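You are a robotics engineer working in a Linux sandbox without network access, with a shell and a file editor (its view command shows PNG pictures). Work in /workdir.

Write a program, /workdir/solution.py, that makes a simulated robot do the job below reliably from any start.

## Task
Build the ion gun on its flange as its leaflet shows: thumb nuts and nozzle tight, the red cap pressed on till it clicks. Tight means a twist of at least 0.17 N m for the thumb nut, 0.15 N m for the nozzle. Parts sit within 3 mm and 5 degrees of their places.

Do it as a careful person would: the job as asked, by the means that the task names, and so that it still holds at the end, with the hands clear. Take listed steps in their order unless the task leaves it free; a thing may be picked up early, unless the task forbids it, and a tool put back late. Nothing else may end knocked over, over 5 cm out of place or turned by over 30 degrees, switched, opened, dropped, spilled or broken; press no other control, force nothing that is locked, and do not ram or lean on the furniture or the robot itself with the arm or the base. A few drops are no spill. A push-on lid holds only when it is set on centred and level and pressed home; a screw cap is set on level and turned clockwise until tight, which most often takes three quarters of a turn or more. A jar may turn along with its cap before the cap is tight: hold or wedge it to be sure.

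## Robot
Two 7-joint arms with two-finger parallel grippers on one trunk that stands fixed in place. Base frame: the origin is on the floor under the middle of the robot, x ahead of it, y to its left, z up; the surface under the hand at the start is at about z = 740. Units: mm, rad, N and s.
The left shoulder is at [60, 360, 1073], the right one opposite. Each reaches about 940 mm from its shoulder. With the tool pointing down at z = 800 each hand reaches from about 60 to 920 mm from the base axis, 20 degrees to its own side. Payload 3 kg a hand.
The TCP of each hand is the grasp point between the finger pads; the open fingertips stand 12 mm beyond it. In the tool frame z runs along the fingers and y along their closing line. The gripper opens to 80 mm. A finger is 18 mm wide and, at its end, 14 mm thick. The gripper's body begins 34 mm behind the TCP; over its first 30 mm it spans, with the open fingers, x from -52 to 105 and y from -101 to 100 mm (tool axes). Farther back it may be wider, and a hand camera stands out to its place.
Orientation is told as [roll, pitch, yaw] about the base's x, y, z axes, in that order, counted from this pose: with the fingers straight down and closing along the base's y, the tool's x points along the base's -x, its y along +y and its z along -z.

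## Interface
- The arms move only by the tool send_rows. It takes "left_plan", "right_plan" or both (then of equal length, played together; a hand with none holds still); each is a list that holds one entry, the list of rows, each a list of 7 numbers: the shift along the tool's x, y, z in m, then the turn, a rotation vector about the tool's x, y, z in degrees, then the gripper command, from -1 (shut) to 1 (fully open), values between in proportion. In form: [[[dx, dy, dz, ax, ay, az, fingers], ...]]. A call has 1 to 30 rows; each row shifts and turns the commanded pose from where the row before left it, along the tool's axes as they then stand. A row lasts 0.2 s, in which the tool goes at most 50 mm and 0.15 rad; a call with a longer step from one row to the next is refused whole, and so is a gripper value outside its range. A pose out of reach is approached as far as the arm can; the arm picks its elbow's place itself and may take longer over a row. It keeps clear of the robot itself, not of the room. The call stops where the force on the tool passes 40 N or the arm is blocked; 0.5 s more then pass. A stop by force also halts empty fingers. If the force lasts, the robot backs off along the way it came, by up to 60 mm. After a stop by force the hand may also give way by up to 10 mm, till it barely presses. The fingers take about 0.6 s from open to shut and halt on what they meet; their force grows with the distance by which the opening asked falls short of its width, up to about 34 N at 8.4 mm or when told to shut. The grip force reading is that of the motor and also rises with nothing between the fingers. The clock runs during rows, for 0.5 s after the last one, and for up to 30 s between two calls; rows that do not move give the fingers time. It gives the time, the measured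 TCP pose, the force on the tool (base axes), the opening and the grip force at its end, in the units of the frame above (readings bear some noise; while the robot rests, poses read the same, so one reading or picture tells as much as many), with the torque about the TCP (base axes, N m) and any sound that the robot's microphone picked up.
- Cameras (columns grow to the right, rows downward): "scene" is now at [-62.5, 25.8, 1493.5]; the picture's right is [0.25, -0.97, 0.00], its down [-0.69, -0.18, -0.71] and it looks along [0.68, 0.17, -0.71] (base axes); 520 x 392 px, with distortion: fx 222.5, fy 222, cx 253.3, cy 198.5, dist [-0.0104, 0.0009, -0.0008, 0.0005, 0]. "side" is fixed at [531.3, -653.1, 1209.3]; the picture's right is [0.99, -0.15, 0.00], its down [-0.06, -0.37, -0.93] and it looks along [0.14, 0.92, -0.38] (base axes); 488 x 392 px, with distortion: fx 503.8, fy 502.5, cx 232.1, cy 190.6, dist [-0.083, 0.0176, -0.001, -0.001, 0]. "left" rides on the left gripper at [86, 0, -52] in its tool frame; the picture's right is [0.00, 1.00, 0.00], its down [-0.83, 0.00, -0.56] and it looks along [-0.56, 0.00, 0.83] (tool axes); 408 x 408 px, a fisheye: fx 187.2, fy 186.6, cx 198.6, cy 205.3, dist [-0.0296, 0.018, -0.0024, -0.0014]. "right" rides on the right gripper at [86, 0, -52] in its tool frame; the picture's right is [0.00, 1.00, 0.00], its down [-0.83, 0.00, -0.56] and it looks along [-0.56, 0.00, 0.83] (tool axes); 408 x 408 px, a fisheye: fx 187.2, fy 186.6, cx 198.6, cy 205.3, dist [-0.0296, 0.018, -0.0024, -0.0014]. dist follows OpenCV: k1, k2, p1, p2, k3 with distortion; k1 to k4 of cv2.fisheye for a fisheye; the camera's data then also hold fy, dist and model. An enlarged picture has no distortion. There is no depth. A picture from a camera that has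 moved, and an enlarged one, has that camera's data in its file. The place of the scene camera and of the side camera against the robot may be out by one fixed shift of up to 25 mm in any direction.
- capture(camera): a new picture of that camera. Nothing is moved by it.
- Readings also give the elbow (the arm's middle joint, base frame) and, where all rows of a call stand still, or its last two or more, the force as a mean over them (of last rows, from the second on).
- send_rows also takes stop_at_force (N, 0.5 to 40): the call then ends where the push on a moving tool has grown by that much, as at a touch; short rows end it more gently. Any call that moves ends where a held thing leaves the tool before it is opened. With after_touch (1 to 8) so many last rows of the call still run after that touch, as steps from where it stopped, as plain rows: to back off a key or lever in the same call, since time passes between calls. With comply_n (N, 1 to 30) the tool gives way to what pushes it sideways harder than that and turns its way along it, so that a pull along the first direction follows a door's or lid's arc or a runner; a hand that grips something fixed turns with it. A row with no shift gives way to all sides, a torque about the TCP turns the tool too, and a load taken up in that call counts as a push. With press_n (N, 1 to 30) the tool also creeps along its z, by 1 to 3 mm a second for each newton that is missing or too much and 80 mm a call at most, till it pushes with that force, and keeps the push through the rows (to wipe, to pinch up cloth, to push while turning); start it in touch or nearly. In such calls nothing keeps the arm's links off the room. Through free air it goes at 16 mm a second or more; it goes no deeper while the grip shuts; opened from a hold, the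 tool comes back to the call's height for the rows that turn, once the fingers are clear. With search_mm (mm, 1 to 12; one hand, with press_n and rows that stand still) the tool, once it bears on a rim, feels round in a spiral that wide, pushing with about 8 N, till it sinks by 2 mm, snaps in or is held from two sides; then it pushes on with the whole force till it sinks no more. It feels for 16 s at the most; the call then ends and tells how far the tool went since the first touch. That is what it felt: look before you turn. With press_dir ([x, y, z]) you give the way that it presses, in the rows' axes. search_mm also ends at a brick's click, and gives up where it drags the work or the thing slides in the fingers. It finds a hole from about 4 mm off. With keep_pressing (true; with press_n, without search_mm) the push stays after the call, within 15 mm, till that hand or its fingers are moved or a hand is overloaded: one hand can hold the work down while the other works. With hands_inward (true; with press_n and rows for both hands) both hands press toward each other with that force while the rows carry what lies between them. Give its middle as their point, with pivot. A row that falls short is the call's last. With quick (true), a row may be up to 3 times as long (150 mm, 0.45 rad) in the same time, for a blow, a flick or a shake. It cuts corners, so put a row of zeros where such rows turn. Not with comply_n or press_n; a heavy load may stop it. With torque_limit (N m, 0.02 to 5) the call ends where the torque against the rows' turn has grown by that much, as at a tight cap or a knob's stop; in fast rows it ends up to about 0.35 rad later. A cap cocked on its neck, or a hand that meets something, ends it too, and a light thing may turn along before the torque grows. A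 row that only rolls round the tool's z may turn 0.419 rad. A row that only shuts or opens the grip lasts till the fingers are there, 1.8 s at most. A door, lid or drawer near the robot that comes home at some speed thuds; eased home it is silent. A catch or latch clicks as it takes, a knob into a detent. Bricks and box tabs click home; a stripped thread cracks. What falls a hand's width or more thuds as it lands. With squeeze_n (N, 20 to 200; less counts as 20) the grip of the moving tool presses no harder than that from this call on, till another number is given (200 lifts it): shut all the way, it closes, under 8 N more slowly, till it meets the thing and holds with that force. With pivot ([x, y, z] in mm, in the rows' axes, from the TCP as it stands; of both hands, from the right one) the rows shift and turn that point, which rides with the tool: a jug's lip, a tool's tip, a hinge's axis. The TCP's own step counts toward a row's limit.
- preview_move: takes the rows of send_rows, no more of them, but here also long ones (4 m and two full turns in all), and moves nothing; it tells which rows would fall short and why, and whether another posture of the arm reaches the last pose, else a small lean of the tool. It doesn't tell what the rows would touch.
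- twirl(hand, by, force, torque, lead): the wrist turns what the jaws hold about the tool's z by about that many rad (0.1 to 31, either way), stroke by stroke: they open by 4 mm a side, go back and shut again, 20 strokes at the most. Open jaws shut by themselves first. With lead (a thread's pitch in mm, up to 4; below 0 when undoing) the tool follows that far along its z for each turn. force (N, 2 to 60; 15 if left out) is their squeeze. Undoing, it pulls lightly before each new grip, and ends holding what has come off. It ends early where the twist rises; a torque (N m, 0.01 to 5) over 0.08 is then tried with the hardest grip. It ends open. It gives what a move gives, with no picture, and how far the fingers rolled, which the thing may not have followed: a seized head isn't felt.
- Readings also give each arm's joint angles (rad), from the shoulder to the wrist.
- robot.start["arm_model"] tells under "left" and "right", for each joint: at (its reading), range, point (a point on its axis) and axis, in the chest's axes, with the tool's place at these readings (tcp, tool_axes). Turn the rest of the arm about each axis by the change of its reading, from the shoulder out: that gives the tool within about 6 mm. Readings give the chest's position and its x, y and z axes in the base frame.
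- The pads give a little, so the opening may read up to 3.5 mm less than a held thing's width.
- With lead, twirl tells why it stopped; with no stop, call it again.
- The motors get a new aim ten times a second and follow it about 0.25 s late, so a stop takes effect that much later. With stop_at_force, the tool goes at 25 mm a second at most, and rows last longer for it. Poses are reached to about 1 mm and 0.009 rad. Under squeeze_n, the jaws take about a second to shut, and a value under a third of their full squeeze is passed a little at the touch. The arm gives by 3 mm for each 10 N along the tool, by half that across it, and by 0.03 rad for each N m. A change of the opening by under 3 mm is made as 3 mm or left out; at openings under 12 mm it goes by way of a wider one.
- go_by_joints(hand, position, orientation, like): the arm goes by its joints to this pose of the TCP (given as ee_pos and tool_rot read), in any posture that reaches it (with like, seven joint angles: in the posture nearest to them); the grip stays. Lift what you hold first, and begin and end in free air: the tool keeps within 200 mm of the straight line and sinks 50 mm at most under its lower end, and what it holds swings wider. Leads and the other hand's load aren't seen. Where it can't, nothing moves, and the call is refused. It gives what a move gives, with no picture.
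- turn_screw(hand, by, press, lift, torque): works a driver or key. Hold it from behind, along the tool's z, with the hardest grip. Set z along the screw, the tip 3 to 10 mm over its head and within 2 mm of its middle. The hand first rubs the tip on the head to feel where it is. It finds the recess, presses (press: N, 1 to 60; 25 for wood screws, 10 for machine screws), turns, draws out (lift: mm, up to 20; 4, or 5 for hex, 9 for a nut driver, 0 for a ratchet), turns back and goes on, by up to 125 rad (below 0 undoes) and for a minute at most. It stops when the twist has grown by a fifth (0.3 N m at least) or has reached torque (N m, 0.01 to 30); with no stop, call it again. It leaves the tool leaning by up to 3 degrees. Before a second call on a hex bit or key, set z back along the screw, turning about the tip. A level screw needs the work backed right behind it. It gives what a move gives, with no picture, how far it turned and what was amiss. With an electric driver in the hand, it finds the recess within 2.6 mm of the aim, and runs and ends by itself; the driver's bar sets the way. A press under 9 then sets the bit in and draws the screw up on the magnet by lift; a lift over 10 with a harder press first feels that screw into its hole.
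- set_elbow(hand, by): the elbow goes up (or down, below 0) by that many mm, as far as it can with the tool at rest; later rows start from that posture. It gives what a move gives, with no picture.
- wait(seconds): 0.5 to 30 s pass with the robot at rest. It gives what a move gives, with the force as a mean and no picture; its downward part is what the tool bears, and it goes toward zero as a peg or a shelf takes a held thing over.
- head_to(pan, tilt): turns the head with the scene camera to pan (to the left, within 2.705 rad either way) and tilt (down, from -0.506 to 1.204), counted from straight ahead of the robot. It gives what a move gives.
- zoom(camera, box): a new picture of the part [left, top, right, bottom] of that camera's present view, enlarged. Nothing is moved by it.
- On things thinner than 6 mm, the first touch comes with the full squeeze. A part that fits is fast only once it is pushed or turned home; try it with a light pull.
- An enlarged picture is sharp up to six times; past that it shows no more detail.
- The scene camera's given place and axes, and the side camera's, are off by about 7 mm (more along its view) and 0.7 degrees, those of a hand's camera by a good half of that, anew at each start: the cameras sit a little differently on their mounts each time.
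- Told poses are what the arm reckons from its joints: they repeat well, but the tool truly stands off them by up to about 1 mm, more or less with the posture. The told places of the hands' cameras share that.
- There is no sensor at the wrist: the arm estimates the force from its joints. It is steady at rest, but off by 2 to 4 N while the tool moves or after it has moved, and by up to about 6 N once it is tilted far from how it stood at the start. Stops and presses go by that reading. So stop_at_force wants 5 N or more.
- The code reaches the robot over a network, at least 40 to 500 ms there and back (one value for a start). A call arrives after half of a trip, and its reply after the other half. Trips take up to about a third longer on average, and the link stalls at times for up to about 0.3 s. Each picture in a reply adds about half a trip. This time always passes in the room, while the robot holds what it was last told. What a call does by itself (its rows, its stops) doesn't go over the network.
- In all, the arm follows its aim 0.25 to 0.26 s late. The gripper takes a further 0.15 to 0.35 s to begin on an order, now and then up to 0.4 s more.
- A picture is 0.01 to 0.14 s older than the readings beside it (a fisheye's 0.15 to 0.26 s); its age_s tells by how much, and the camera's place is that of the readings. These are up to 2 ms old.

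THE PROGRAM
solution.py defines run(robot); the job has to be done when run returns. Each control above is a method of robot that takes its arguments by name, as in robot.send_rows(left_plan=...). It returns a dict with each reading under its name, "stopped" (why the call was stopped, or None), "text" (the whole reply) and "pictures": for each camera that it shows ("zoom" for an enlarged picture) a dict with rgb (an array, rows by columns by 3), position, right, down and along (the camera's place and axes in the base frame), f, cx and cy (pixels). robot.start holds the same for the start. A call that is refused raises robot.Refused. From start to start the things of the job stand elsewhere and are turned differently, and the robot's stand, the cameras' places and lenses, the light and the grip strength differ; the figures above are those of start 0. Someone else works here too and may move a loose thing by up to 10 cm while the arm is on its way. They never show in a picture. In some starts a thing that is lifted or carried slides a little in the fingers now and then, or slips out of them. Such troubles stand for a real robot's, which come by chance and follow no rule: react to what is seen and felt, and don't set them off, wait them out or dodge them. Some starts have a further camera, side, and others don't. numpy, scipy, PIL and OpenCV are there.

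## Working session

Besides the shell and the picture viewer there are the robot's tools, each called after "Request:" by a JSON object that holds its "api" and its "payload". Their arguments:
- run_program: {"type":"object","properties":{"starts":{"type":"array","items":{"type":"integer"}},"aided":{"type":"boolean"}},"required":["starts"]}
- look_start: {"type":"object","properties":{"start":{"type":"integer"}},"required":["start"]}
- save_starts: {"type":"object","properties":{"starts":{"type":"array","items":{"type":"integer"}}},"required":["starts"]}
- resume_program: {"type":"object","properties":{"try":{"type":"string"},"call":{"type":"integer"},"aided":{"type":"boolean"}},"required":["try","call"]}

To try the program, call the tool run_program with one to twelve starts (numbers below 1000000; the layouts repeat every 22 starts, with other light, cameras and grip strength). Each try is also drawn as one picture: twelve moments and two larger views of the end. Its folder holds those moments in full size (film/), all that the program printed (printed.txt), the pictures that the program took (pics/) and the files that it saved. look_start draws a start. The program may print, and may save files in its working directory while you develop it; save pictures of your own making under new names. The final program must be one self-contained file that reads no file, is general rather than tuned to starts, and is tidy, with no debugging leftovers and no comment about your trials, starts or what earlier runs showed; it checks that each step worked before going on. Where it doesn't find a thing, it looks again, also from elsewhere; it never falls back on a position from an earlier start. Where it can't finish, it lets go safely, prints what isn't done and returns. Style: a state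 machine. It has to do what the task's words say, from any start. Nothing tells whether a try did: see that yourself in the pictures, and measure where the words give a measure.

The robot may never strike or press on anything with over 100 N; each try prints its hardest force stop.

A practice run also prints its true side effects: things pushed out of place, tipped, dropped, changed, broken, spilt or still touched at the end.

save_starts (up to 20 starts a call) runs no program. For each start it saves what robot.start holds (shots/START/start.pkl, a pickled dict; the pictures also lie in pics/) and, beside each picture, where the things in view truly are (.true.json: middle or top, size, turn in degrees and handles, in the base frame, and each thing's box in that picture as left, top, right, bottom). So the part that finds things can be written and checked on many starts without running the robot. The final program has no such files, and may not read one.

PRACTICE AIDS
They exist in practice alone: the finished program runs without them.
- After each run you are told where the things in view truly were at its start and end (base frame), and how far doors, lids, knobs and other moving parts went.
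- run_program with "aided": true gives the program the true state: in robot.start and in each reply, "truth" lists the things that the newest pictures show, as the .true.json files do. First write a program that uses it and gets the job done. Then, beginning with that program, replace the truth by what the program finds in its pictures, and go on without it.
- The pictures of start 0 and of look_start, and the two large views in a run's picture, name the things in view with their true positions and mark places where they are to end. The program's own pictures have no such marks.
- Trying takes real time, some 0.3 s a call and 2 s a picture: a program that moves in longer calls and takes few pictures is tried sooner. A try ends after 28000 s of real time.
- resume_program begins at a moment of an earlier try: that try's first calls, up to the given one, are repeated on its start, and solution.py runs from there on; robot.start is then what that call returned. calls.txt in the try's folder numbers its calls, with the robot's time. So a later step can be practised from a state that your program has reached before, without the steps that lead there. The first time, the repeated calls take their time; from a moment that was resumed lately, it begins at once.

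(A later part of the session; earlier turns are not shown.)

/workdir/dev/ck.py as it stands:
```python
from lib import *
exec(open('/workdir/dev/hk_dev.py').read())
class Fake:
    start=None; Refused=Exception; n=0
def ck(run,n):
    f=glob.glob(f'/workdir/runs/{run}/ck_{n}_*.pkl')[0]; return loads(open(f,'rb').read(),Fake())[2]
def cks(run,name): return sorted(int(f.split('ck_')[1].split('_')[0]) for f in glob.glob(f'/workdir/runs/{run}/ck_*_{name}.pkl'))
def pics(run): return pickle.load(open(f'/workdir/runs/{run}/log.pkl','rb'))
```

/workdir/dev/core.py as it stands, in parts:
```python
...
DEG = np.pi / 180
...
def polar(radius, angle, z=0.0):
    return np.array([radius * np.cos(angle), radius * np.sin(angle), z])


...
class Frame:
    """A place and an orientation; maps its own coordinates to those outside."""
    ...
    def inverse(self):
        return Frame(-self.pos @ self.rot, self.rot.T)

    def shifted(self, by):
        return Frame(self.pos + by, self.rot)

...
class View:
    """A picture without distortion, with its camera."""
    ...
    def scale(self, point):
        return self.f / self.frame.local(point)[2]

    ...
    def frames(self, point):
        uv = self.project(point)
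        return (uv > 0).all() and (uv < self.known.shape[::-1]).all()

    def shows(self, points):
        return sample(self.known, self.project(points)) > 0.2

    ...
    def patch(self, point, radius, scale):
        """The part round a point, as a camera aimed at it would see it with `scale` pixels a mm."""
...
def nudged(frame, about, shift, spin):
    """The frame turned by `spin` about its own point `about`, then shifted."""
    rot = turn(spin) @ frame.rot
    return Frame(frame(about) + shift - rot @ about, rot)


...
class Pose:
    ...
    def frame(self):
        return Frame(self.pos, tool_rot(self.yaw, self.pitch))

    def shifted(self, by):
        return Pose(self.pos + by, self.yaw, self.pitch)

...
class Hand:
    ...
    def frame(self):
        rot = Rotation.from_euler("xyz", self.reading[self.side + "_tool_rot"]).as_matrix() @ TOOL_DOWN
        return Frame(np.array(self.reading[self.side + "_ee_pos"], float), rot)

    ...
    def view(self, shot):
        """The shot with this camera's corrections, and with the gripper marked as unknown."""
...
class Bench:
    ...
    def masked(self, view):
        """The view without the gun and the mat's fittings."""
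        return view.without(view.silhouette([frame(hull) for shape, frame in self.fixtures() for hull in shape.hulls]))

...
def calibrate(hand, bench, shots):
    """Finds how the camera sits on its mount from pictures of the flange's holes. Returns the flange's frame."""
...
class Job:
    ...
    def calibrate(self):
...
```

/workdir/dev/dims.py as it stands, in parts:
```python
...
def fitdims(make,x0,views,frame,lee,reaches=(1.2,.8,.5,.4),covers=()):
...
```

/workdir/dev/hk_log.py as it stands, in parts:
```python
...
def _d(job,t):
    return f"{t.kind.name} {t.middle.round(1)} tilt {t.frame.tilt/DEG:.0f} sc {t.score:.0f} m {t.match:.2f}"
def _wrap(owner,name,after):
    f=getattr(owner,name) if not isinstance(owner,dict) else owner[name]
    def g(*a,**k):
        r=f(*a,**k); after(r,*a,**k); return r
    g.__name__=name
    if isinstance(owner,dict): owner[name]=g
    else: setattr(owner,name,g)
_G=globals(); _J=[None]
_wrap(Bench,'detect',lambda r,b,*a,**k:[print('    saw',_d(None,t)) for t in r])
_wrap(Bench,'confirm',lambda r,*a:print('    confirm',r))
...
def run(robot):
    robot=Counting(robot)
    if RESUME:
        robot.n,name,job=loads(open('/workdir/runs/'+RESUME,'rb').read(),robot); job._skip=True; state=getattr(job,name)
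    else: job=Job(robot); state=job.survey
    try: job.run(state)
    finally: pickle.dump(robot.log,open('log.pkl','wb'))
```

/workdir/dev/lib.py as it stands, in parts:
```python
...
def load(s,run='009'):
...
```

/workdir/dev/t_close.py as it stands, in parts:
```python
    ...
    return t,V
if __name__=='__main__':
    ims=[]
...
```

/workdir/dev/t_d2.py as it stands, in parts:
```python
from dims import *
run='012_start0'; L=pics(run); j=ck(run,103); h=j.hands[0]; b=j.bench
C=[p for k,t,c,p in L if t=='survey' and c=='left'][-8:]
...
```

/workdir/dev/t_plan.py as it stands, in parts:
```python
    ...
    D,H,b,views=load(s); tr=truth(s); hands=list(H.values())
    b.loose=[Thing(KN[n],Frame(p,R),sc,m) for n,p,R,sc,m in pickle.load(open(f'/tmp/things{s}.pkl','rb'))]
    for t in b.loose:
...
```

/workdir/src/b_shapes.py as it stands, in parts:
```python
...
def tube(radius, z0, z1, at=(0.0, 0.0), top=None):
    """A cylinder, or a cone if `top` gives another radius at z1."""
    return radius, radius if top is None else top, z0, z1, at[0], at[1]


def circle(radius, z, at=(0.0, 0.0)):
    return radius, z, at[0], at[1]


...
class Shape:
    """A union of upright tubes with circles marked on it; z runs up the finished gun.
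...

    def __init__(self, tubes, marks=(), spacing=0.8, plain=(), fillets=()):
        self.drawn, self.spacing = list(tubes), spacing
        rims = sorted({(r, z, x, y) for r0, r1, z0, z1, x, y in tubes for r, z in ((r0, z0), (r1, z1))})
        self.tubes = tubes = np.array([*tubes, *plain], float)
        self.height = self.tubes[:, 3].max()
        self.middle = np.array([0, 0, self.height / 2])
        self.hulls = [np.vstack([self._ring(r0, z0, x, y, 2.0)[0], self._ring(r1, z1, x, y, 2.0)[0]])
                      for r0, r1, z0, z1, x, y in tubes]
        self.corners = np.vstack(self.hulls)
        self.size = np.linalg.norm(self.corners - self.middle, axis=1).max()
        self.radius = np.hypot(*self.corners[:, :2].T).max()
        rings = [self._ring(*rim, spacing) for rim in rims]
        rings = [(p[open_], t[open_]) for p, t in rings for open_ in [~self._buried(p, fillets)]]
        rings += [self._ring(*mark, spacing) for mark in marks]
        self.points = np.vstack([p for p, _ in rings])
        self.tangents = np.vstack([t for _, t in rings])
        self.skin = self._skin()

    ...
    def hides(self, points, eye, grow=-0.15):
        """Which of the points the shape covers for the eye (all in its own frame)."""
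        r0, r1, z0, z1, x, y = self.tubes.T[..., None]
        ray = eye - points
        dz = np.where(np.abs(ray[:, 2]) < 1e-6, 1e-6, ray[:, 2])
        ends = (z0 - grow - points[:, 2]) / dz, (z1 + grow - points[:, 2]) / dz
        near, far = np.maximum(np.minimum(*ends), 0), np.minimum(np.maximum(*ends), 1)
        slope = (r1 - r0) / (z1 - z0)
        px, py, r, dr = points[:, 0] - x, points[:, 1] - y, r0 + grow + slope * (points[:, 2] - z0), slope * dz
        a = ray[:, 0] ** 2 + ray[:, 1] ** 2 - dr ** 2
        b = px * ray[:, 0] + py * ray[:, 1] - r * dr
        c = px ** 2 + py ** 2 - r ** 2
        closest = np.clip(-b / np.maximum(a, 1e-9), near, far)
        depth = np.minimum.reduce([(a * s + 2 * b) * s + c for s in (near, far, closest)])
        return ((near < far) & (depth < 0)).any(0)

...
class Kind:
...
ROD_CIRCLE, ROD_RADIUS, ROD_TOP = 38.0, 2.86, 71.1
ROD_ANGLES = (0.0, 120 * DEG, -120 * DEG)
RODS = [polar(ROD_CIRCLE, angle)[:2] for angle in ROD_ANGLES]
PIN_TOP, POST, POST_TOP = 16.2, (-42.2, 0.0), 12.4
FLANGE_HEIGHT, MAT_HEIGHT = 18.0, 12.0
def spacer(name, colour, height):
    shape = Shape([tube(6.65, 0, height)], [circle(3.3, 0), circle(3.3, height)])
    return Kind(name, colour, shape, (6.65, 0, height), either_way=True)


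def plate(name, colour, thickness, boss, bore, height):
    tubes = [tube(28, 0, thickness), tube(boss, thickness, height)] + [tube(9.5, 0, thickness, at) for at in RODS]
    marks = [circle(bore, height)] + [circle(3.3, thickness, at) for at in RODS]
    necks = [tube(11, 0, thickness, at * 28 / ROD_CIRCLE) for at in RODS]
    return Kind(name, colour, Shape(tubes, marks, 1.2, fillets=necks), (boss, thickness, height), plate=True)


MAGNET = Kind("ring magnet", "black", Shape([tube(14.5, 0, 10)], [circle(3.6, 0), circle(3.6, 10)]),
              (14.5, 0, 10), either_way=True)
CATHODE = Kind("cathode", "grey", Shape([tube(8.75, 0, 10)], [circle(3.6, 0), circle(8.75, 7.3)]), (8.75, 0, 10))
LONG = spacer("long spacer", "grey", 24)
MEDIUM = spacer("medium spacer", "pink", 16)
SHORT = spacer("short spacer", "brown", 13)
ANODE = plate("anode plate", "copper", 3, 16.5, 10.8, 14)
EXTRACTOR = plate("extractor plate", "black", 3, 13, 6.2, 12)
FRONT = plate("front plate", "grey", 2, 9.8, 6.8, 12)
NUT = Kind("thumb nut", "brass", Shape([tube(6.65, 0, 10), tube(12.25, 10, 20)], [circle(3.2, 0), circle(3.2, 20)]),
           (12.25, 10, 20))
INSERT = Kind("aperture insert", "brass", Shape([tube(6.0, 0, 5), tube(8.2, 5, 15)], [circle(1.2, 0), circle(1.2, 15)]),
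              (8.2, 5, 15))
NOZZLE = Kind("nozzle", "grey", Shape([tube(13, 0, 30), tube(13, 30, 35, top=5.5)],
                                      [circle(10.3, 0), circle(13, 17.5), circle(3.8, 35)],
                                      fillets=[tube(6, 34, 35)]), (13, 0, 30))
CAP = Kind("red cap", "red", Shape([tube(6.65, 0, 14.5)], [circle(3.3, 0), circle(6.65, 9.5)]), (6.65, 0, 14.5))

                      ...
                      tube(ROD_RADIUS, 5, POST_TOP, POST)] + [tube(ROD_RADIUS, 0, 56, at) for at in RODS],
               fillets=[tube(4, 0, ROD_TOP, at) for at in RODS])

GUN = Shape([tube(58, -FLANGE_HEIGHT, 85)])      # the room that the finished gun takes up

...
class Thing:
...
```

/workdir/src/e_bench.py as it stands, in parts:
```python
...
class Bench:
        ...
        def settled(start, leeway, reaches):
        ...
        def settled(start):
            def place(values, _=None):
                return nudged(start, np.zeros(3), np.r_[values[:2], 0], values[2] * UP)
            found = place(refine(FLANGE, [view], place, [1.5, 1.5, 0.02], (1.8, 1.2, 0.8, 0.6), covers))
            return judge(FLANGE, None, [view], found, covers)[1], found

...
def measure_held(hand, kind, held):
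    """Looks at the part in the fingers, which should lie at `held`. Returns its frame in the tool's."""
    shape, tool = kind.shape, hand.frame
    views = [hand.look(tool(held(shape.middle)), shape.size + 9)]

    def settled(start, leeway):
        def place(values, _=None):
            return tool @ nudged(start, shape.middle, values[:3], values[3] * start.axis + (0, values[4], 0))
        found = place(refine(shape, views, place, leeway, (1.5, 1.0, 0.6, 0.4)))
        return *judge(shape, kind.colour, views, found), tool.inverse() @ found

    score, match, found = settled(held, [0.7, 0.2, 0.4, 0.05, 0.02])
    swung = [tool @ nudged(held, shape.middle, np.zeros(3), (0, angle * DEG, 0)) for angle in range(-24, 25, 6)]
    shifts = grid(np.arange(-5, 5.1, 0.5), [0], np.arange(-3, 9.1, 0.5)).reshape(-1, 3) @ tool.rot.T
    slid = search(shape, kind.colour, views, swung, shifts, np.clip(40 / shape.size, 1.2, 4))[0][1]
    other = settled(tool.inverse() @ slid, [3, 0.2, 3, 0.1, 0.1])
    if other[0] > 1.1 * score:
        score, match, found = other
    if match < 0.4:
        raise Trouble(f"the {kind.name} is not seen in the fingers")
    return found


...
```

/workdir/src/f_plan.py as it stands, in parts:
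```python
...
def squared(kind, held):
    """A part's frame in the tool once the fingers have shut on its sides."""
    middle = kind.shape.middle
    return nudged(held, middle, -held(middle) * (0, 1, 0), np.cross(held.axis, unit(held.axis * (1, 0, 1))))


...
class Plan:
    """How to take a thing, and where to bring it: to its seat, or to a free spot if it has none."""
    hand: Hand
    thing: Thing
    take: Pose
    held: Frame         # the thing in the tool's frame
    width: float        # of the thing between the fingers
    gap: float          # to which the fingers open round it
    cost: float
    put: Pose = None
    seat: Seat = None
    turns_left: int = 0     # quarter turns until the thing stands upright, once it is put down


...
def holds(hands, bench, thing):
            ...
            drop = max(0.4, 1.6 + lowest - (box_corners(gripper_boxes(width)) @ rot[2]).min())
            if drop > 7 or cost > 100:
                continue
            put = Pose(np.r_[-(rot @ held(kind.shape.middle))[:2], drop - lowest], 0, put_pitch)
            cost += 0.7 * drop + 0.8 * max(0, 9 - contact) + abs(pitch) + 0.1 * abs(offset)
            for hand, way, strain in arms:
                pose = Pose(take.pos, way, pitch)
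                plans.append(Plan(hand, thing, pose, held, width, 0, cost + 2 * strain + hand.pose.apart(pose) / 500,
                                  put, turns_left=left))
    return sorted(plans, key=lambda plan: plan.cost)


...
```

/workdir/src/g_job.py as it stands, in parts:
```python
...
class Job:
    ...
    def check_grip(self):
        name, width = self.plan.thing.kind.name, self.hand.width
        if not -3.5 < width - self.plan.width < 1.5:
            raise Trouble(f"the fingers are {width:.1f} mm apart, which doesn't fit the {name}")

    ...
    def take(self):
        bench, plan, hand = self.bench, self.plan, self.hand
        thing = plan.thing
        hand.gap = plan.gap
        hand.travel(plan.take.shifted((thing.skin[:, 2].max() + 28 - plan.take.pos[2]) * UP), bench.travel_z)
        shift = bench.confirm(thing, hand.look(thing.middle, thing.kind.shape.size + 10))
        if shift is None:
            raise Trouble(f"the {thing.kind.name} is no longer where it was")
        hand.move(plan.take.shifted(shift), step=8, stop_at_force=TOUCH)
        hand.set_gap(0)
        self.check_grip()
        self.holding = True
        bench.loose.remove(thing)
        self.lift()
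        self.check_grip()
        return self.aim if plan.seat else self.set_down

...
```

View /tmp/m.png

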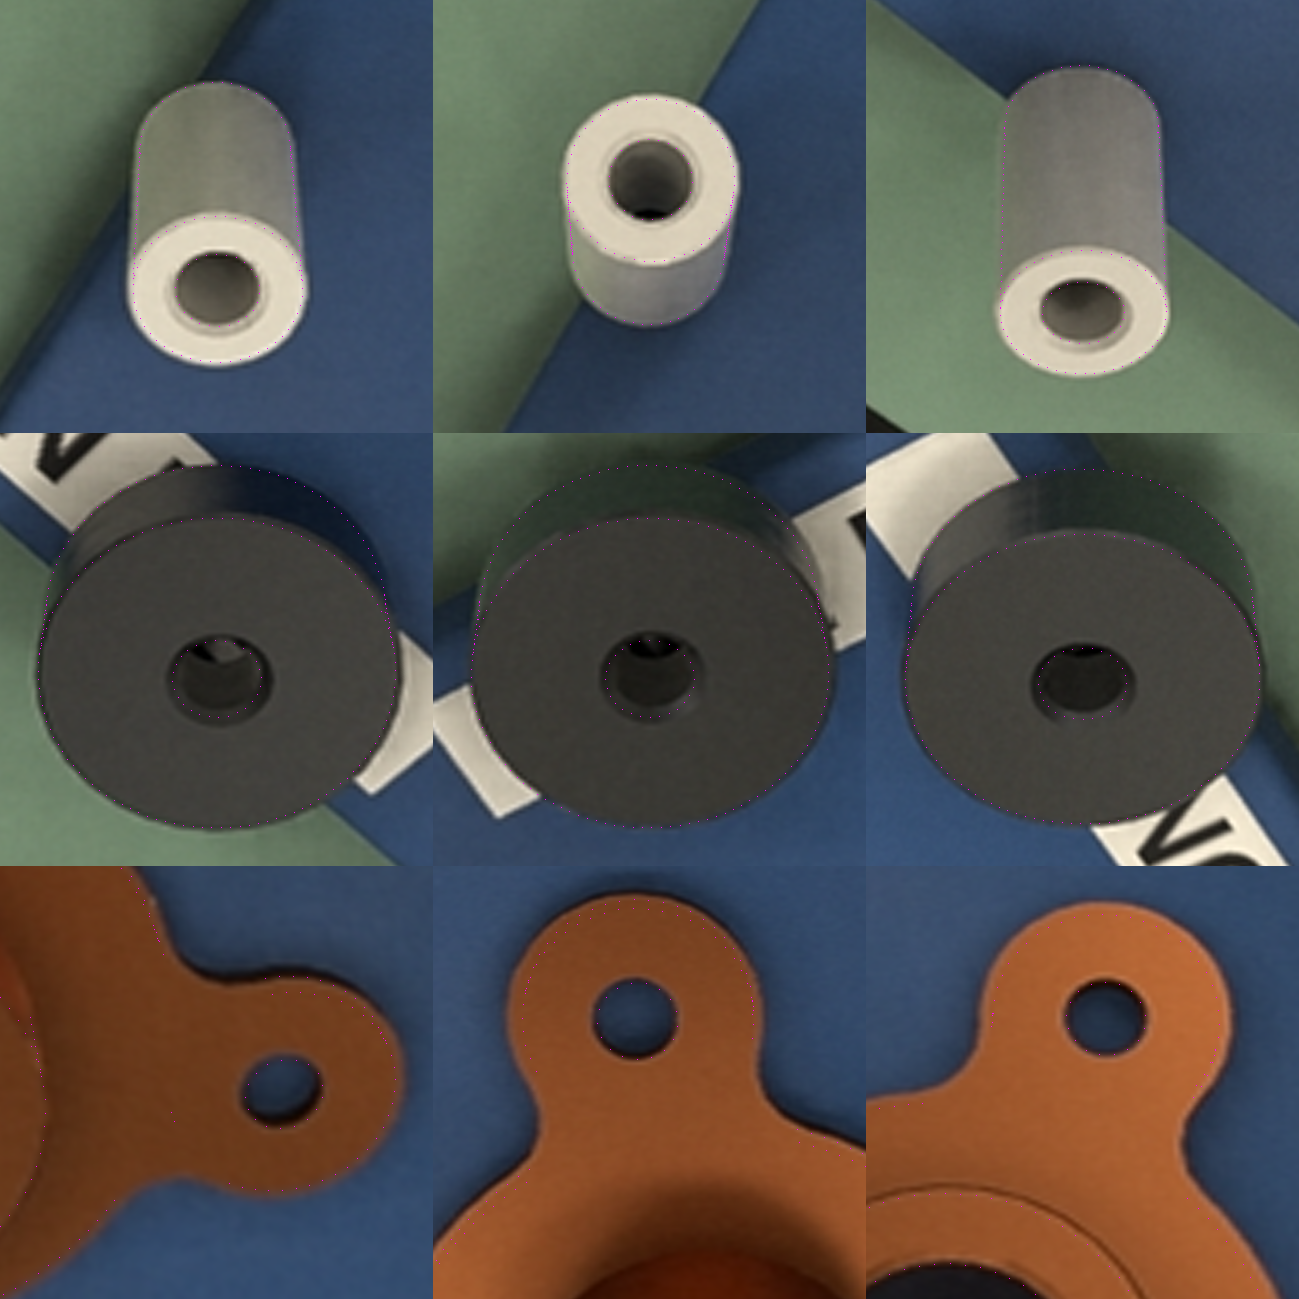

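```bash
cd /workdir/dev && cat > t_d3.py <<'EOF'
from dims import *
run='012_start0'; L=pics(run); j=ck(run,103); h=j.hands[0]; b=j.bench
C=[p for k,t,c,p in L if t=='survey' and c=='left'][-8:]
b.flange=calibrate(h,b,[(p,80) for p in C])
def mk(p):
    def edges(self):
        if 'edges' not in self._worked_out:
            x=np.maximum(self.rgb,0)+8; image=cv2.GaussianBlur((x**p*(.5/p)*100**(.5-p)).astype(np.float32),(0,0),1.0); image=2*image-image.mean(2,keepdims=True)
            gx,gy=(cv2.Sobel(image,cv2.CV_32F,*d,scale=1/8) for d in((1,0),(0,1))); xx,xy,yy=(gx*gx).sum(2),(gx*gy).sum(2),(gy*gy).sum(2); pw=xx+yy; fl=max(.03,6*np.median(pw))
            self._worked_out['edges']=np.dstack([(xx-yy)/(pw+fl),2*xy/(pw+fl),pw])
        return self._worked_out['edges']
    return edges
def posed(t,x): return nudged(t.frame,np.zeros(3),x[:3],x[3:6])
P=[.5,.5,.3,.002,.002,.02]
for p in(.5,1,1.6,2.2):
    View.edges=mk(p); print('p',p)
    for n,m in((161,170),(190,199),(103,112),(248,257)):
        t=ck(run,m).thing; t.frame=Frame(np.r_[t.frame.pos[:2],b.flange.pos[2]-18],t.frame.rot)
        sets=dict(ins=[h.view((q,80)) for k,tg,c,q in L if tg=='inspect' and n<k<=m],hov=[h.view((q,2*t.kind.grip[0]+9)) for k,tg,c,q in L if tg=='take' and m<k<=m+8])
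        for nm,W in sets.items():
            if t.kind.plate:
                def mkk(x):
                    R,ear,disc,th,boss,bore,H,hole=x[6:]; rods=[polar(R,a)[:2] for a in ROD_ANGLES]
                    return Shape([tube(disc,0,th),tube(boss,th,H)]+[tube(ear,0,th,at) for at in rods],[circle(bore,H)]+[circle(hole,th,at) for at in rods],1.2,fillets=[tube(12,0,th,at*28/38) for at in rods]),posed(t,x)
                x=fitdims(mkk,[0]*6+[38,10.3,29,3,16.5,11,14,3.3],W,None,P+[1,.5,1,.1,.5,.5,.3,.5],(1.2,.8,.5,.4))
            else:
                def mkk(x): return Shape([tube(x[6],0,x[7])],[circle(x[8],x[7])]),posed(t,x)
                x=fitdims(mkk,[0]*6+[t.kind.shape.radius,t.kind.shape.height,3.4],W,None,P+[.5,.5,.5])
            print('  ',t.kind.name[:5],nm,round(W[0].scale(t.middle),1),x[0][:3],x[0][6:],round(x[2],2))
EOF
OMP_NUM_THREADS=1 timeout 500 python3 t_d3.py
```

```text
p 0.5
   long  ins 2.8 [-0.14  0.16  0.29] [ 6.96 23.4   3.32] 0.09
   long  hov 8.2 [-0.5   0.08  0.04] [ 7.   23.33  3.38] 0.08
   long  ins 2.8 [0.11 0.09 0.04] [ 6.99 23.33  3.33] 0.1
   long  hov 8.2 [ 0.16 -0.12  0.02] [ 7.   23.32  3.29] 0.07
   ring  ins 2.7 [0.2  0.08 0.1 ] [14.89  9.44  4.17] 0.16
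   ring  hov 7.6 [ 0.21 -0.05  0.1 ] [14.93  9.55  4.26] 0.11
   anode ins 2.0 [-0.08  0.35  0.28] [38.03 10.45 29.01  2.12 16.67 11.03 12.97  3.38] 0.21
   anode hov 3.0 [-0.2   0.17 -0.18] [38.   10.46 29.    2.57 16.91 10.84 13.84  3.39] 0.11
p 1
   long  ins 2.8 [-0.14  0.16  0.27] [ 6.94 23.42  3.35] 0.09
   long  hov 8.2 [-0.51  0.08  0.04] [ 7.   23.32  3.38] 0.08
   long  ins 2.8 [0.11 0.09 0.02] [ 6.96 23.33  3.38] 0.1
   long  hov 8.2 [ 0.16 -0.13  0.01] [ 6.99 23.32  3.38] 0.07
   ring  ins 2.7 [0.2  0.08 0.08] [14.89  9.51  4.22] 0.16
   ring  hov 7.6 [ 0.2  -0.01  0.06] [14.89  9.68  4.27] 0.12
   anode ins 2.0 [-0.08  0.34  0.3 ] [38.04 10.4  28.98  2.12 16.64 11.16 13.    3.41] 0.21
   anode hov 3.0 [-0.28  0.2  -0.14] [37.96 10.44 28.95  2.63 16.91 10.88 13.86  3.43] 0.1
p 1.6
   long  ins 2.8 [-0.14  0.15  0.25] [ 6.92 23.45  3.38] 0.1
   long  hov 8.2 [-0.52  0.07  0.05] [ 6.99 23.32  3.45] 0.08
   long  ins 2.8 [ 0.12  0.09 -0.01] [ 6.93 23.36  3.4 ] 0.1
   long  hov 8.2 [ 0.16 -0.13  0.01] [ 6.98 23.31  3.39] 0.07
   ring  ins 2.7 [0.21 0.08 0.05] [14.89  9.58  4.25] 0.16
   ring  hov 7.6 [0.19 0.01 0.04] [14.87  9.73  4.28] 0.12
   anode ins 2.0 [-0.08  0.34  0.3 ] [38.02 10.39 28.93  2.15 16.62 11.28 13.08  3.46] 0.21
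   anode hov 3.0 [-0.33  0.21 -0.18] [37.95 10.41 28.91  2.72 16.92 10.94 13.93  3.48] 0.09
p 2.2
   long  ins 2.8 [-0.14  0.15  0.23] [ 6.89 23.47  3.42] 0.1
   long  hov 8.2 [-0.52  0.07  0.05] [ 6.99 23.3   3.4 ] 0.08
   long  ins 2.8 [ 0.13  0.08 -0.04] [ 6.9  23.4   3.45] 0.1
   long  hov 8.2 [ 0.16 -0.13  0.01] [ 6.97 23.31  3.44] 0.07
   ring  ins 2.7 [0.21 0.08 0.04] [14.88  9.63  4.27] 0.16
   ring  hov 7.6 [0.18 0.03 0.04] [14.86  9.77  4.29] 0.11
   anode ins 2.0 [-0.08  0.34  0.29] [38.02 10.36 28.91  2.17 16.6  11.35 13.16  3.51] 0.21
   anode hov 3.0 [-0.4   0.23 -0.19] [37.92 10.39 28.87  2.8  16.84 10.98 13.98  3.51] 0.09
```

```bash
cd /workdir/dev && cat t_close.py; rm -f /tmp/cal_009_*; cat > t_d4.py <<'EOF'
from dims import *
def posed(t,x): return nudged(t.frame,np.zeros(3),x[:3],x[3:6])
P=[.7,.7,.7,.02,.02,.02]
def plm(x):
    ear,disc,th,boss,bore,H,hole=x; rods=RODS
    return Shape([tube(disc,0,th),tube(boss,th,H)]+[tube(ear,0,th,at) for at in rods],[circle(bore,H)]+[circle(hole,th,at) for at in rods],1.2,fillets=[tube(12,0,th,at*28/38) for at in rods])
cy=lambda x:Shape([tube(x[0],0,x[1])],[circle(x[2],x[1]),circle(x[2],0)])
M={ANODE:(plm,[10.4,29,2.5,16.8,11,13.6,3.4]),EXTRACTOR:(plm,[10.4,29,2.5,13.3,6.2,11.6,3.4]),FRONT:(plm,[10.4,29,2,10,6.8,11.6,3.4]),
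 LONG:(cy,[7,23.4,3.4]),MEDIUM:(cy,[7,15.4,3.4]),SHORT:(cy,[7,12.4,3.4]),MAGNET:(cy,[14.9,9.5,4.2]),
 CATHODE:(lambda x:Shape([tube(x[0],0,x[1])],[circle(x[2],0),circle(x[0],x[3])]),[8.9,9.7,3.6,7.3]),
 CAP:(lambda x:Shape([tube(x[0],0,x[1])],[circle(x[2],0),circle(x[0],x[3])]),[6.9,14.3,3.3,9.5]),
 NUT:(lambda x:Shape([tube(x[0],0,x[1]),tube(x[2],x[1],x[3])],[circle(x[4],0),circle(x[4],x[3])]),[6.9,10,12.4,19.7,3.2]),
 INSERT:(lambda x:Shape([tube(x[0],0,x[1]),tube(x[2],x[1],x[3])],[circle(x[4],0),circle(x[4],x[3])]),[6.2,5,8.4,14.7,1.3]),
 NOZZLE:(lambda x:Shape([tube(x[0],0,x[1]),tube(x[0],x[1],x[2],top=x[3])],[circle(x[4],0),circle(x[0],x[5]),circle(x[6],x[2])],fillets=[tube(6.5,x[2]-1,x[2])]),[13.2,30,35,5.5,10.3,17.5,3.8])}
if __name__=='__main__':
  R={}
  for s in map(int,sys.argv[1:]):
    D,H,b,views=load(s); print(s,b.flange.pos,flush=True)
    for n,p,Rr,sc,m in pickle.load(open(f'/tmp/things{s}.pkl','rb')):
        t=Thing(KN[n],Frame(p,Rr),sc,m)
        W=[b.masked(v).patch(t.middle,t.kind.shape.size+6,3) for v in views if v.frames(t.middle) and v.shows(t.skin).mean()>.9]
        if m<(.5 if t.kind is NOZZLE else .75) or not W or t.kind in(LONG,MAGNET): continue
        f,x0=M[t.kind]; x=fitdims(lambda x:(f(x[6:]),posed(t,x)),[0]*6+x0,W,None,P+[.6]*len(x0),(1.2,.8,.5))
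        R.setdefault((n,int(round(t.frame.tilt/DEG/90))),[]).append(x[0][6:])
  for k,v in sorted(R.items()): print(k,len(v),np.median(v,0),np.std(v,0))
EOF
(OMP_NUM_THREADS=1 timeout 560 python3 t_d4.py 1 2 6 7 8 > /tmp/pa.txt 2>&1 & OMP_NUM_THREADS=1 timeout 560 python3 t_d4.py 10 12 15 17 18 19 > /tmp/pb.txt 2>&1; wait; cat /tmp/pa.txt /tmp/pb.txt | cut -c1-170)
```

```text
from lib import *
r=Rb(); r.start=pickle.load(open('../shots/0/start.pkl','rb'))
L=pickle.load(open('../runs/006_start0/log.pkl','rb'))
D=pickle.load(open('../runs/009_start1/survey.pkl','rb'))
h=Hand(r,'left'); b=Bench(); b.flange=Frame(np.array([694,232,770.]),turn_z(.0))
h.balance([(l['pic'],80) for l in L]+[(r.start['pictures']['left'],80)])
calibrate(h,b,[(l['pic'],80) for l in L[:7]]); b.flange=h.flange
b.mat=np.array([[555,-70],[835,-70],[835,550],[555,550.]]); b.table=b.mat*1
K=dict(noz=NOZZLE,cap=CAP,ring=HOLDER,nut=NUT,cath=CATHODE,mag=MAGNET,ins=INSERT,long=LONG,med=MEDIUM,short=SHORT,ano=ANODE,ext=EXTRACTOR,fro=FRONT)
def get(n):
    V=[h.view((l['pic'],80)) for l in L if l['name'][:-1]==n]
    A=[];B=[]
    for v in V:
        d=unit(v.frame.rot@np.r_[(203.5-v.centre)/v.f,1]); P=np.eye(3)-np.outer(d,d); A.append(P); B.append(P@v.frame.pos)
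    seed=np.linalg.solve(sum(A),sum(B)); t=b.fit(K[n],seed,V); t=b.polish(K[n],t.frame,V); print(n,t.frame.pos,t.frame.tilt/DEG,round(t.match,2))
    return t,V
if __name__=='__main__':
    ims=[]
    for n in sys.argv[1:]:
        t,V=get(n)
        for v in V:
            p=v.patch(t.middle,t.kind.shape.size*1.1,250/(t.kind.shape.size*1.1)); p.rgb=np.maximum(p.rgb,0)**.7*5.5; ims.append(draw(p,[t],label=False,col=(0,255,0)))
    save('/tmp/c.png',ims,4 if len(ims)>6 else 3 if len(ims)>4 else 2)
1 [699.74 118.3  769.18]
2 [698.88  34.46 770.37]
6 [710.83  11.   770.41]
7 [691.87 109.28 770.42]
8 [708.83  50.66 769.55]
('anode plate', 0) 5 [10.51 29.03  0.57 16.96 10.88 11.93  3.21] [0.04 0.05 0.19 0.05 0.12 0.34 0.08]
('aperture insert', 0) 1 [ 6.2   5.04  8.37 14.67  1.02] [0. 0. 0. 0. 0.]
('aperture insert', 2) 2 [ 7.62  4.43  8.39 14.31  1.09] [0.52 0.54 0.13 0.23 0.12]
('cathode', 0) 5 [8.98 9.46 3.6  7.8 ] [0.09 0.59 0.   0.7 ]
('cathode', 2) 2 [ 7.93 10.01  3.39  7.63] [0.01 0.27 0.06 0.26]
('extractor plate', 0) 5 [10.41 28.9   2.16 13.05  5.64 11.74  3.57] [0.08 0.09 0.51 0.11 0.11 0.24 0.05]
('front plate', 0) 5 [10.56 29.13  1.59  9.81  6.64 10.9   3.29] [0.09 0.11 1.15 0.11 0.11 1.12 0.09]
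('medium spacer', 0) 12 [ 7.   15.36  3.16] [0.1  0.19 0.12]
('medium spacer', 1) 2 [ 7.05 15.93  3.39] [0.05 0.05 0.02]
('nozzle', 1) 5 [13.35 29.6  34.72  5.52 10.3  17.61  3.8 ] [0.16 0.11 0.19 0.29 0.53 0.08 0.17]
('red cap', 0) 5 [ 6.81 13.99  3.3   9.57] [0.02 0.47 0.   0.16]
('short spacer', 0) 14 [ 6.89 12.19  3.14] [0.09 0.24 0.15]
('thumb nut', 0) 12 [ 6.81 10.71 12.41 18.79  3.11] [0.29 0.82 0.08 0.48 0.45]
('thumb nut', 2) 2 [ 7.03  9.6  12.23 18.86  3.07] [0.04 0.18 0.01 0.1  0.08]
10 [698.54 -30.63 769.67]
12 [735.17  89.15 771.  ]
15 [704.1  123.8  770.16]
17 [728.14  14.75 769.43]
18 [730.23  82.5  770.66]
19 [706.89 126.79 769.31]
('anode plate', 0) 6 [10.47 29.02  1.54 16.88 10.88 12.8   3.29] [0.03 0.06 0.61 0.1  0.09 0.76 0.12]
('aperture insert', 0) 4 [ 6.14  4.97  8.5  14.33  1.  ] [0.19 0.63 0.07 0.18 0.07]
('aperture insert', 2) 2 [ 7.22  5.21  8.3  14.45  1.27] [0.71 0.2  0.3  0.22 0.05]
('cathode', 0) 4 [8.91 9.53 3.6  7.46] [0.15 0.47 0.   0.53]
('cathode', 2) 3 [8.34 9.66 3.46 7.29] [0.44 0.03 0.49 0.19]
('extractor plate', 0) 6 [10.4  28.92  2.27 12.95  5.71 11.62  3.54] [0.04 0.04 0.7  0.1  0.19 0.22 0.16]
('front plate', 0) 5 [10.55 29.11  0.52  9.82  6.66  9.69  3.28] [0.05 0.05 0.94 0.06 0.14 0.88 0.12]
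('medium spacer', 0) 18 [ 7.06 15.27  3.18] [0.13 0.37 0.27]
('nozzle', 1) 4 [13.52 29.51 34.76  5.45 10.28 17.46  3.8 ] [0.08 0.23 0.2  0.1  0.61 0.11 0.05]
('nozzle', 2) 1 [12.78 29.82 35.    5.5  10.36 17.53  3.8 ] [0. 0. 0. 0. 0. 0. 0.]
('red cap', 0) 3 [ 6.81 14.17  3.3   9.56] [0.01 0.38 0.   0.21]
('red cap', 2) 3 [ 6.74 13.56  3.29  9.  ] [0.   0.19 0.04 0.47]
('short spacer', 0) 18 [ 6.87 12.19  3.12] [0.13 0.33 0.34]
('thumb nut', 0) 18 [ 6.9  10.75 12.43 18.96  3.02] [0.22 0.65 0.12 0.51 0.38]
```

```bash
cd /workdir && python3 - <<'EOF'
def sub(path,a,b,n=1):
    s=open(path).read(); assert a in s,(path,a); s=s.replace(a,b) if n==0 else s.replace(a,b,n); open(path,'w').write(s)
B='src/b_shapes.py'
s=open(B).read(); a=s.index('    def __init__(self, tubes, marks'); b=s.index('        self.middle = ')
s=s[:a]+'''    def __init__(self, tubes, marks=(), spacing=0.8, plain=(), fillets=(), bevel=0.3):
        self.spacing, count = spacing, len(tubes)
        self.tubes = tubes = np.array([*tubes, *plain], float)
        self.height = tubes[:, 3].max()
        self.seen = tubes.copy()        # bevelled ends make a part look a little shorter
        self.seen[:, 2:4] += bevel * (tubes[:, 2:4] == (0, self.height)) * (1, -1)
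        self.drawn = self.seen[:count]
        rims = sorted({(r, z, x, y) for r0, r1, z0, z1, x, y in self.drawn for r, z in ((r0, z0), (r1, z1))})
'''+s[b:]
open(B,'w').write(s)
sub(B,'''own frame)."""
        r0, r1, z0, z1, x, y = self.tubes.T[..., None]''','''own frame)."""
        r0, r1, z0, z1, x, y = self.seen.T[..., None]''')
sub(B,'''Shape([tube(6.65, 0, height)], [circle(3.3, 0), circle(3.3, height)])
    return Kind(name, colour, shape, (6.65, 0, height), either_way=True)''','''Shape([tube(7, 0, height)], [circle(3.35, 0.3), circle(3.35, height - 0.3)])
    return Kind(name, colour, shape, (6.7, 0, height), either_way=True)''')
sub(B,'[tube(28, 0, thickness), tube(boss, thickness, height)] + [tube(9.5, 0, thickness, at) for at in RODS]','[tube(29, 0, thickness), tube(boss, thickness, height)] + [tube(10.5, 0, thickness, at) for at in RODS]')
sub(B,'circle(3.3, thickness, at)','circle(3.35, thickness, at)')
sub(B,'tube(11, 0, thickness, at * 28 / ROD_CIRCLE)','tube(12, 0, thickness, at * 29 / ROD_CIRCLE)')
sub(B,'Shape([tube(14.5, 0, 10)], [circle(3.6, 0), circle(3.6, 10)])','Shape([tube(14.9, 0, 10)], [circle(4.2, 0), circle(4.2, 10)])')
sub(B,'Shape([tube(8.75, 0, 10)], [circle(3.6, 0), circle(8.75, 7.3)])','Shape([tube(9, 0, 10)], [circle(3.6, 0), circle(9, 7.5)])')
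sub(B,'3, 16.5, 10.8, 14','3, 16.9, 10.9, 14'); sub(B,'3, 13, 6.2, 12','3, 13, 5.7, 12'); sub(B,'2, 9.8, 6.8, 12','2, 9.85, 6.65, 12')
sub(B,'Shape([tube(6.65, 0, 10), tube(12.25, 10, 20)], [circle(3.2, 0), circle(3.2, 20)])','Shape([tube(7, 0, 10.3), tube(12.45, 10.3, 20)], [circle(3.1, 0), circle(3.1, 20)])')
sub(B,'Shape([tube(6.0, 0, 5), tube(8.2, 5, 15)], [circle(1.2, 0), circle(1.2, 15)]),\n              (8.2, 5, 15))','Shape([tube(6.4, 0, 5), tube(8.45, 5, 15)], [circle(1, 0), circle(1, 15)]),\n              (8.3, 5, 15))')
sub(B,'[tube(13, 0, 30), tube(13, 30, 35, top=5.5)]','[tube(13.45, 0, 29.7), tube(13.45, 29.7, 35, top=5.5)]'); sub(B,'circle(13, 17.5)','circle(13.45, 17.5)')
sub(B,'Shape([tube(6.65, 0, 14.5)], [circle(3.3, 0), circle(6.65, 9.5)])','Shape([tube(6.85, 0, 14.5)], [circle(3.3, 0), circle(6.85, 9.5)])')
sub(B,'16.2, (-42.2, 0.0), 12.4','16.2, (-42.4, 0.0), 12.8')
sub(B,'for at in RODS])\n\nGUN','for at in RODS], bevel=0)\n\nGUN')
E='src/e_bench.py'
sub(E,"settled(held, [0.7, 0.2, 0.4, 0.05, 0.02])","settled(held, [0.3, 0.2, 1.0, 0.05, 0.02])")
sub(E,"[3, 0.2, 3, 0.1, 0.1])","[2, 0.2, 3, 0.1, 0.1])")
G='src/g_job.py'
sub(G,'''        self.check_grip()
        self.holding = True
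''','''        self.check_grip()
        seen = hand.frame.inverse() @ thing.frame.shifted(shift)
        plan.held = seen if plan.by_ends else squared(thing.kind, seen)
        self.holding = True
''')
sub('src/f_plan.py','''    turns_left: int = 0 ''','''    by_ends: bool = False
    turns_left: int = 0 ''')
sub('src/f_plan.py','put, turns_left=left))','put, by_ends=by_ends, turns_left=left))')
EOF
python3 - <<'EOF'
s=open('/workdir/dev/hk_log.py').read()
s=s.replace("_wrap(Bench,'detect',lambda r,b,*a,**k:[print('    saw',_d(None,t)) for t in r])","_wrap(Bench,'detect',lambda r,b,*a,**k:[print('    saw',_d(None,t)) for t in r])")
s=s.replace("    finally: pickle.dump(robot.log,open('log.pkl','wb'))","    finally:\n        pickle.dump(robot.log,open('log.pkl','wb')); print(('.'*99+'\\n')*0,end='')")
open('/workdir/dev/hk_log.py','w').write(s)
EOF
dev/build.sh dev/hk_dev.py dev/hk_log.py
```

```text
(no output)
```

Request:
{"api": "run_program", "payload": {"starts": [0]}}

```text
start 0: the program ran to its end; ended at 216 s after 157 calls; force stops 0; side effects: gun cathode is still touched; picture: runs/013_start0/film.png
truly, at the start (base frame, mm): ring magnet middle [565.0, 434.0, 757.0], turned -24.0 degrees; cathode middle [641.0, 311.0, 757.0], turned 114.0 degrees; long spacer middle [652.0, 85.0, 764.0], turned 168.0 degrees; long spacer middle [561.0, 364.0, 764.0], turned 175.0 degrees; long spacer middle [778.0, 68.0, 764.0], turned 18.0 degrees; anode plate middle [660.0, 426.0, 759.0], turned 10.0 degrees; medium spacer middle [686.0, 351.0, 760.0], turned -69.0 degrees; medium spacer middle [604.0, 306.0, 760.0], turned 40.0 degrees; medium spacer middle [808.0, 74.0, 760.0], turned 153.0 degrees; extractor plate middle [767.0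, 478.0, 758.0], turned -90.0 degrees; short spacer middle [661.0, -33.0, 758.0], turned 157.0 degrees; short spacer middle [583.0, 51.0, 758.0], turned -89.0 degrees; short spacer middle [868.0, -6.0, 746.0], turned 57.0 degrees; front plate middle [762.0, 358.0, 758.0], turned -90.0 degrees; aperture insert middle [577.0, 487.0, 759.0], turned -175.0 degrees; thumb nut middle [660.0, -85.0, 750.0], turned -66.0 degrees
truly, at the end (base frame, mm): ring magnet middle [693.0, 233.0, 775.0], turned -4.0 degrees; cathode middle [694.0, 232.0, 790.0], turned 100.0 degrees; long spacer middle [652.0, 85.0, 764.0], turned 168.0 degrees; long spacer middle [561.0, 364.0, 764.0], turned 175.0 degrees; long spacer middle [778.0, 68.0, 764.0], turned 18.0 degrees; anode plate middle [660.0, 426.0, 759.0], turned 10.0 degrees; medium spacer middle [686.0, 351.0, 760.0], turned -69.0 degrees; medium spacer middle [604.0, 306.0, 760.0], turned 40.0 degrees; medium spacer middle [808.0, 74.0, 760.0], turned 153.0 degrees; extractor plate middle [767.0, 478.0, 758.0], turned -90.0 degrees; short spacer middle [661.0, -33.0, 758.0], turned 157.0 degrees; short spacer middle [583.0, 51.0, 758.0], turned -89.0 degrees; short spacer middle [868.0, -6.0, 746.0], turned 57.0 degrees; front plate middle [762.0, 358.0, 758.0], turned -90.0 degrees; aperture insert middle [577.0, 487.0, 759.0], turned -175.0 degrees; thumb nut middle [660.0, -85.0, 750.0], turned -66.0 degrees
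416.6 758.1] tilt 0 sc 702 m 0.95
    saw nozzle [564.8 116.6 764.6] tilt 90 sc 130 m 0.60
    saw thumb nut [660.3 -86.4 749.6] tilt 0 sc 140 m 0.89
    saw thumb nut [696.2  17.  761. ] tilt 0 sc 137 m 0.91
    saw thumb nut [822.5  21.5 761.1] tilt 0 sc 122 m 0.84
    saw long spacer [560.7 364.3 763.6] tilt 0 sc 102 m 0.96
    saw cathode [640.9 311.4 756.9] tilt 0 sc 99 m 0.87
    saw long spacer [778.1  67.5 763.3] tilt 0 sc 101 m 0.93
    saw medium spacer [603.9 306.3 759.5] tilt 0 sc 98 m 0.97
    saw long spacer [651.8  85.2 763.2] tilt 0 sc 101 m 0.95
    saw medium spacer [685.7 351.6 759.5] tilt 0 sc 100 m 0.96
    saw ring magnet [564.2 434.3 756.7] tilt 0 sc 84 m 0.77
    saw medium spacer [808.   73.6 759.3] tilt 0 sc 91 m 0.86
    saw red cap [567.2 179.1 759. ] tilt 0 sc 84 m 0.96
    saw short spacer [582.8  51.1 757.8] tilt 0 sc 82 m 0.94
    saw short spacer [867.9  -6.3 745.9] tilt 0 sc 80 m 0.87
    saw short spacer [661.4 -33.4 757.9] tilt 0 sc 65 m 0.90
    saw aperture insert [577.2 487.3 759.1] tilt 0 sc 57 m 0.89
[103 t103 l] inspect cpu 36 
    saw ring magnet [564.5 434.1 756.7] tilt 0 sc 93 m 0.83
[112 t146 l] decide cpu 39 
    plan left ring magnet take y-75 p-8 gap 38.0 put [693. 233. 794.] y-60 p-8 FIT held [ 1.83 -0.   16.04]
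[113 t146 l] take cpu 40 
    confirm [-0.09 -0.43  0.  ]
[120 t162 l] aim cpu 40 
    flange True [-0.06  0.34  0.  ] -0.03
    held [ 0.09 -0.06 -0.2 ] [-0.   -0.49 -0.01] w 28.8
[125 t167 l] insert cpu 40 
[131 t179 l] verify cpu 40 
    rise 0.2655031901716711
Fitted: ring magnet
[132 t179 l] inspect cpu 40 
    saw cathode [640.9 311.4 756.9] tilt 0 sc 98 m 0.88
[141 t188 l] decide cpu 42 
    plan left cathode take y-45 p-8 gap 26.5 put [693. 233. 796.] y-60 p-8 FIT held [ 1.83  0.   16.04]
[142 t188 l] take cpu 44 
    confirm [-0.02 -0.24  0.  ]
[149 t204 l] aim cpu 44 
    flange True [-0.01 -0.05  0.  ] 0.00
    held [ 2.01  0.03 -1.08] [-0.   -0.38 -0.  ] w 17.1
[154 t208 l] insert cpu 44 
Setback: the cathode did not go on
[157 t215 l] recover cpu 44 foot 15.5 F [-7.2  3.8 10.8]
Not done: cathode
Not done: long spacer
Not done: long spacer
Not done: long spacer
Not done: anode plate
Not done: medium spacer
Not done: medium spacer
Not done: medium spacer
Not done: extractor plate
Not done: short spacer
Not done: short spacer
Not done: short spacer
Not done: front plate
Not done: thumb nut
Not done: thumb nut
Not done: thumb nut
Not done: aperture insert
Not done: nozzle
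Not done: red cap
```

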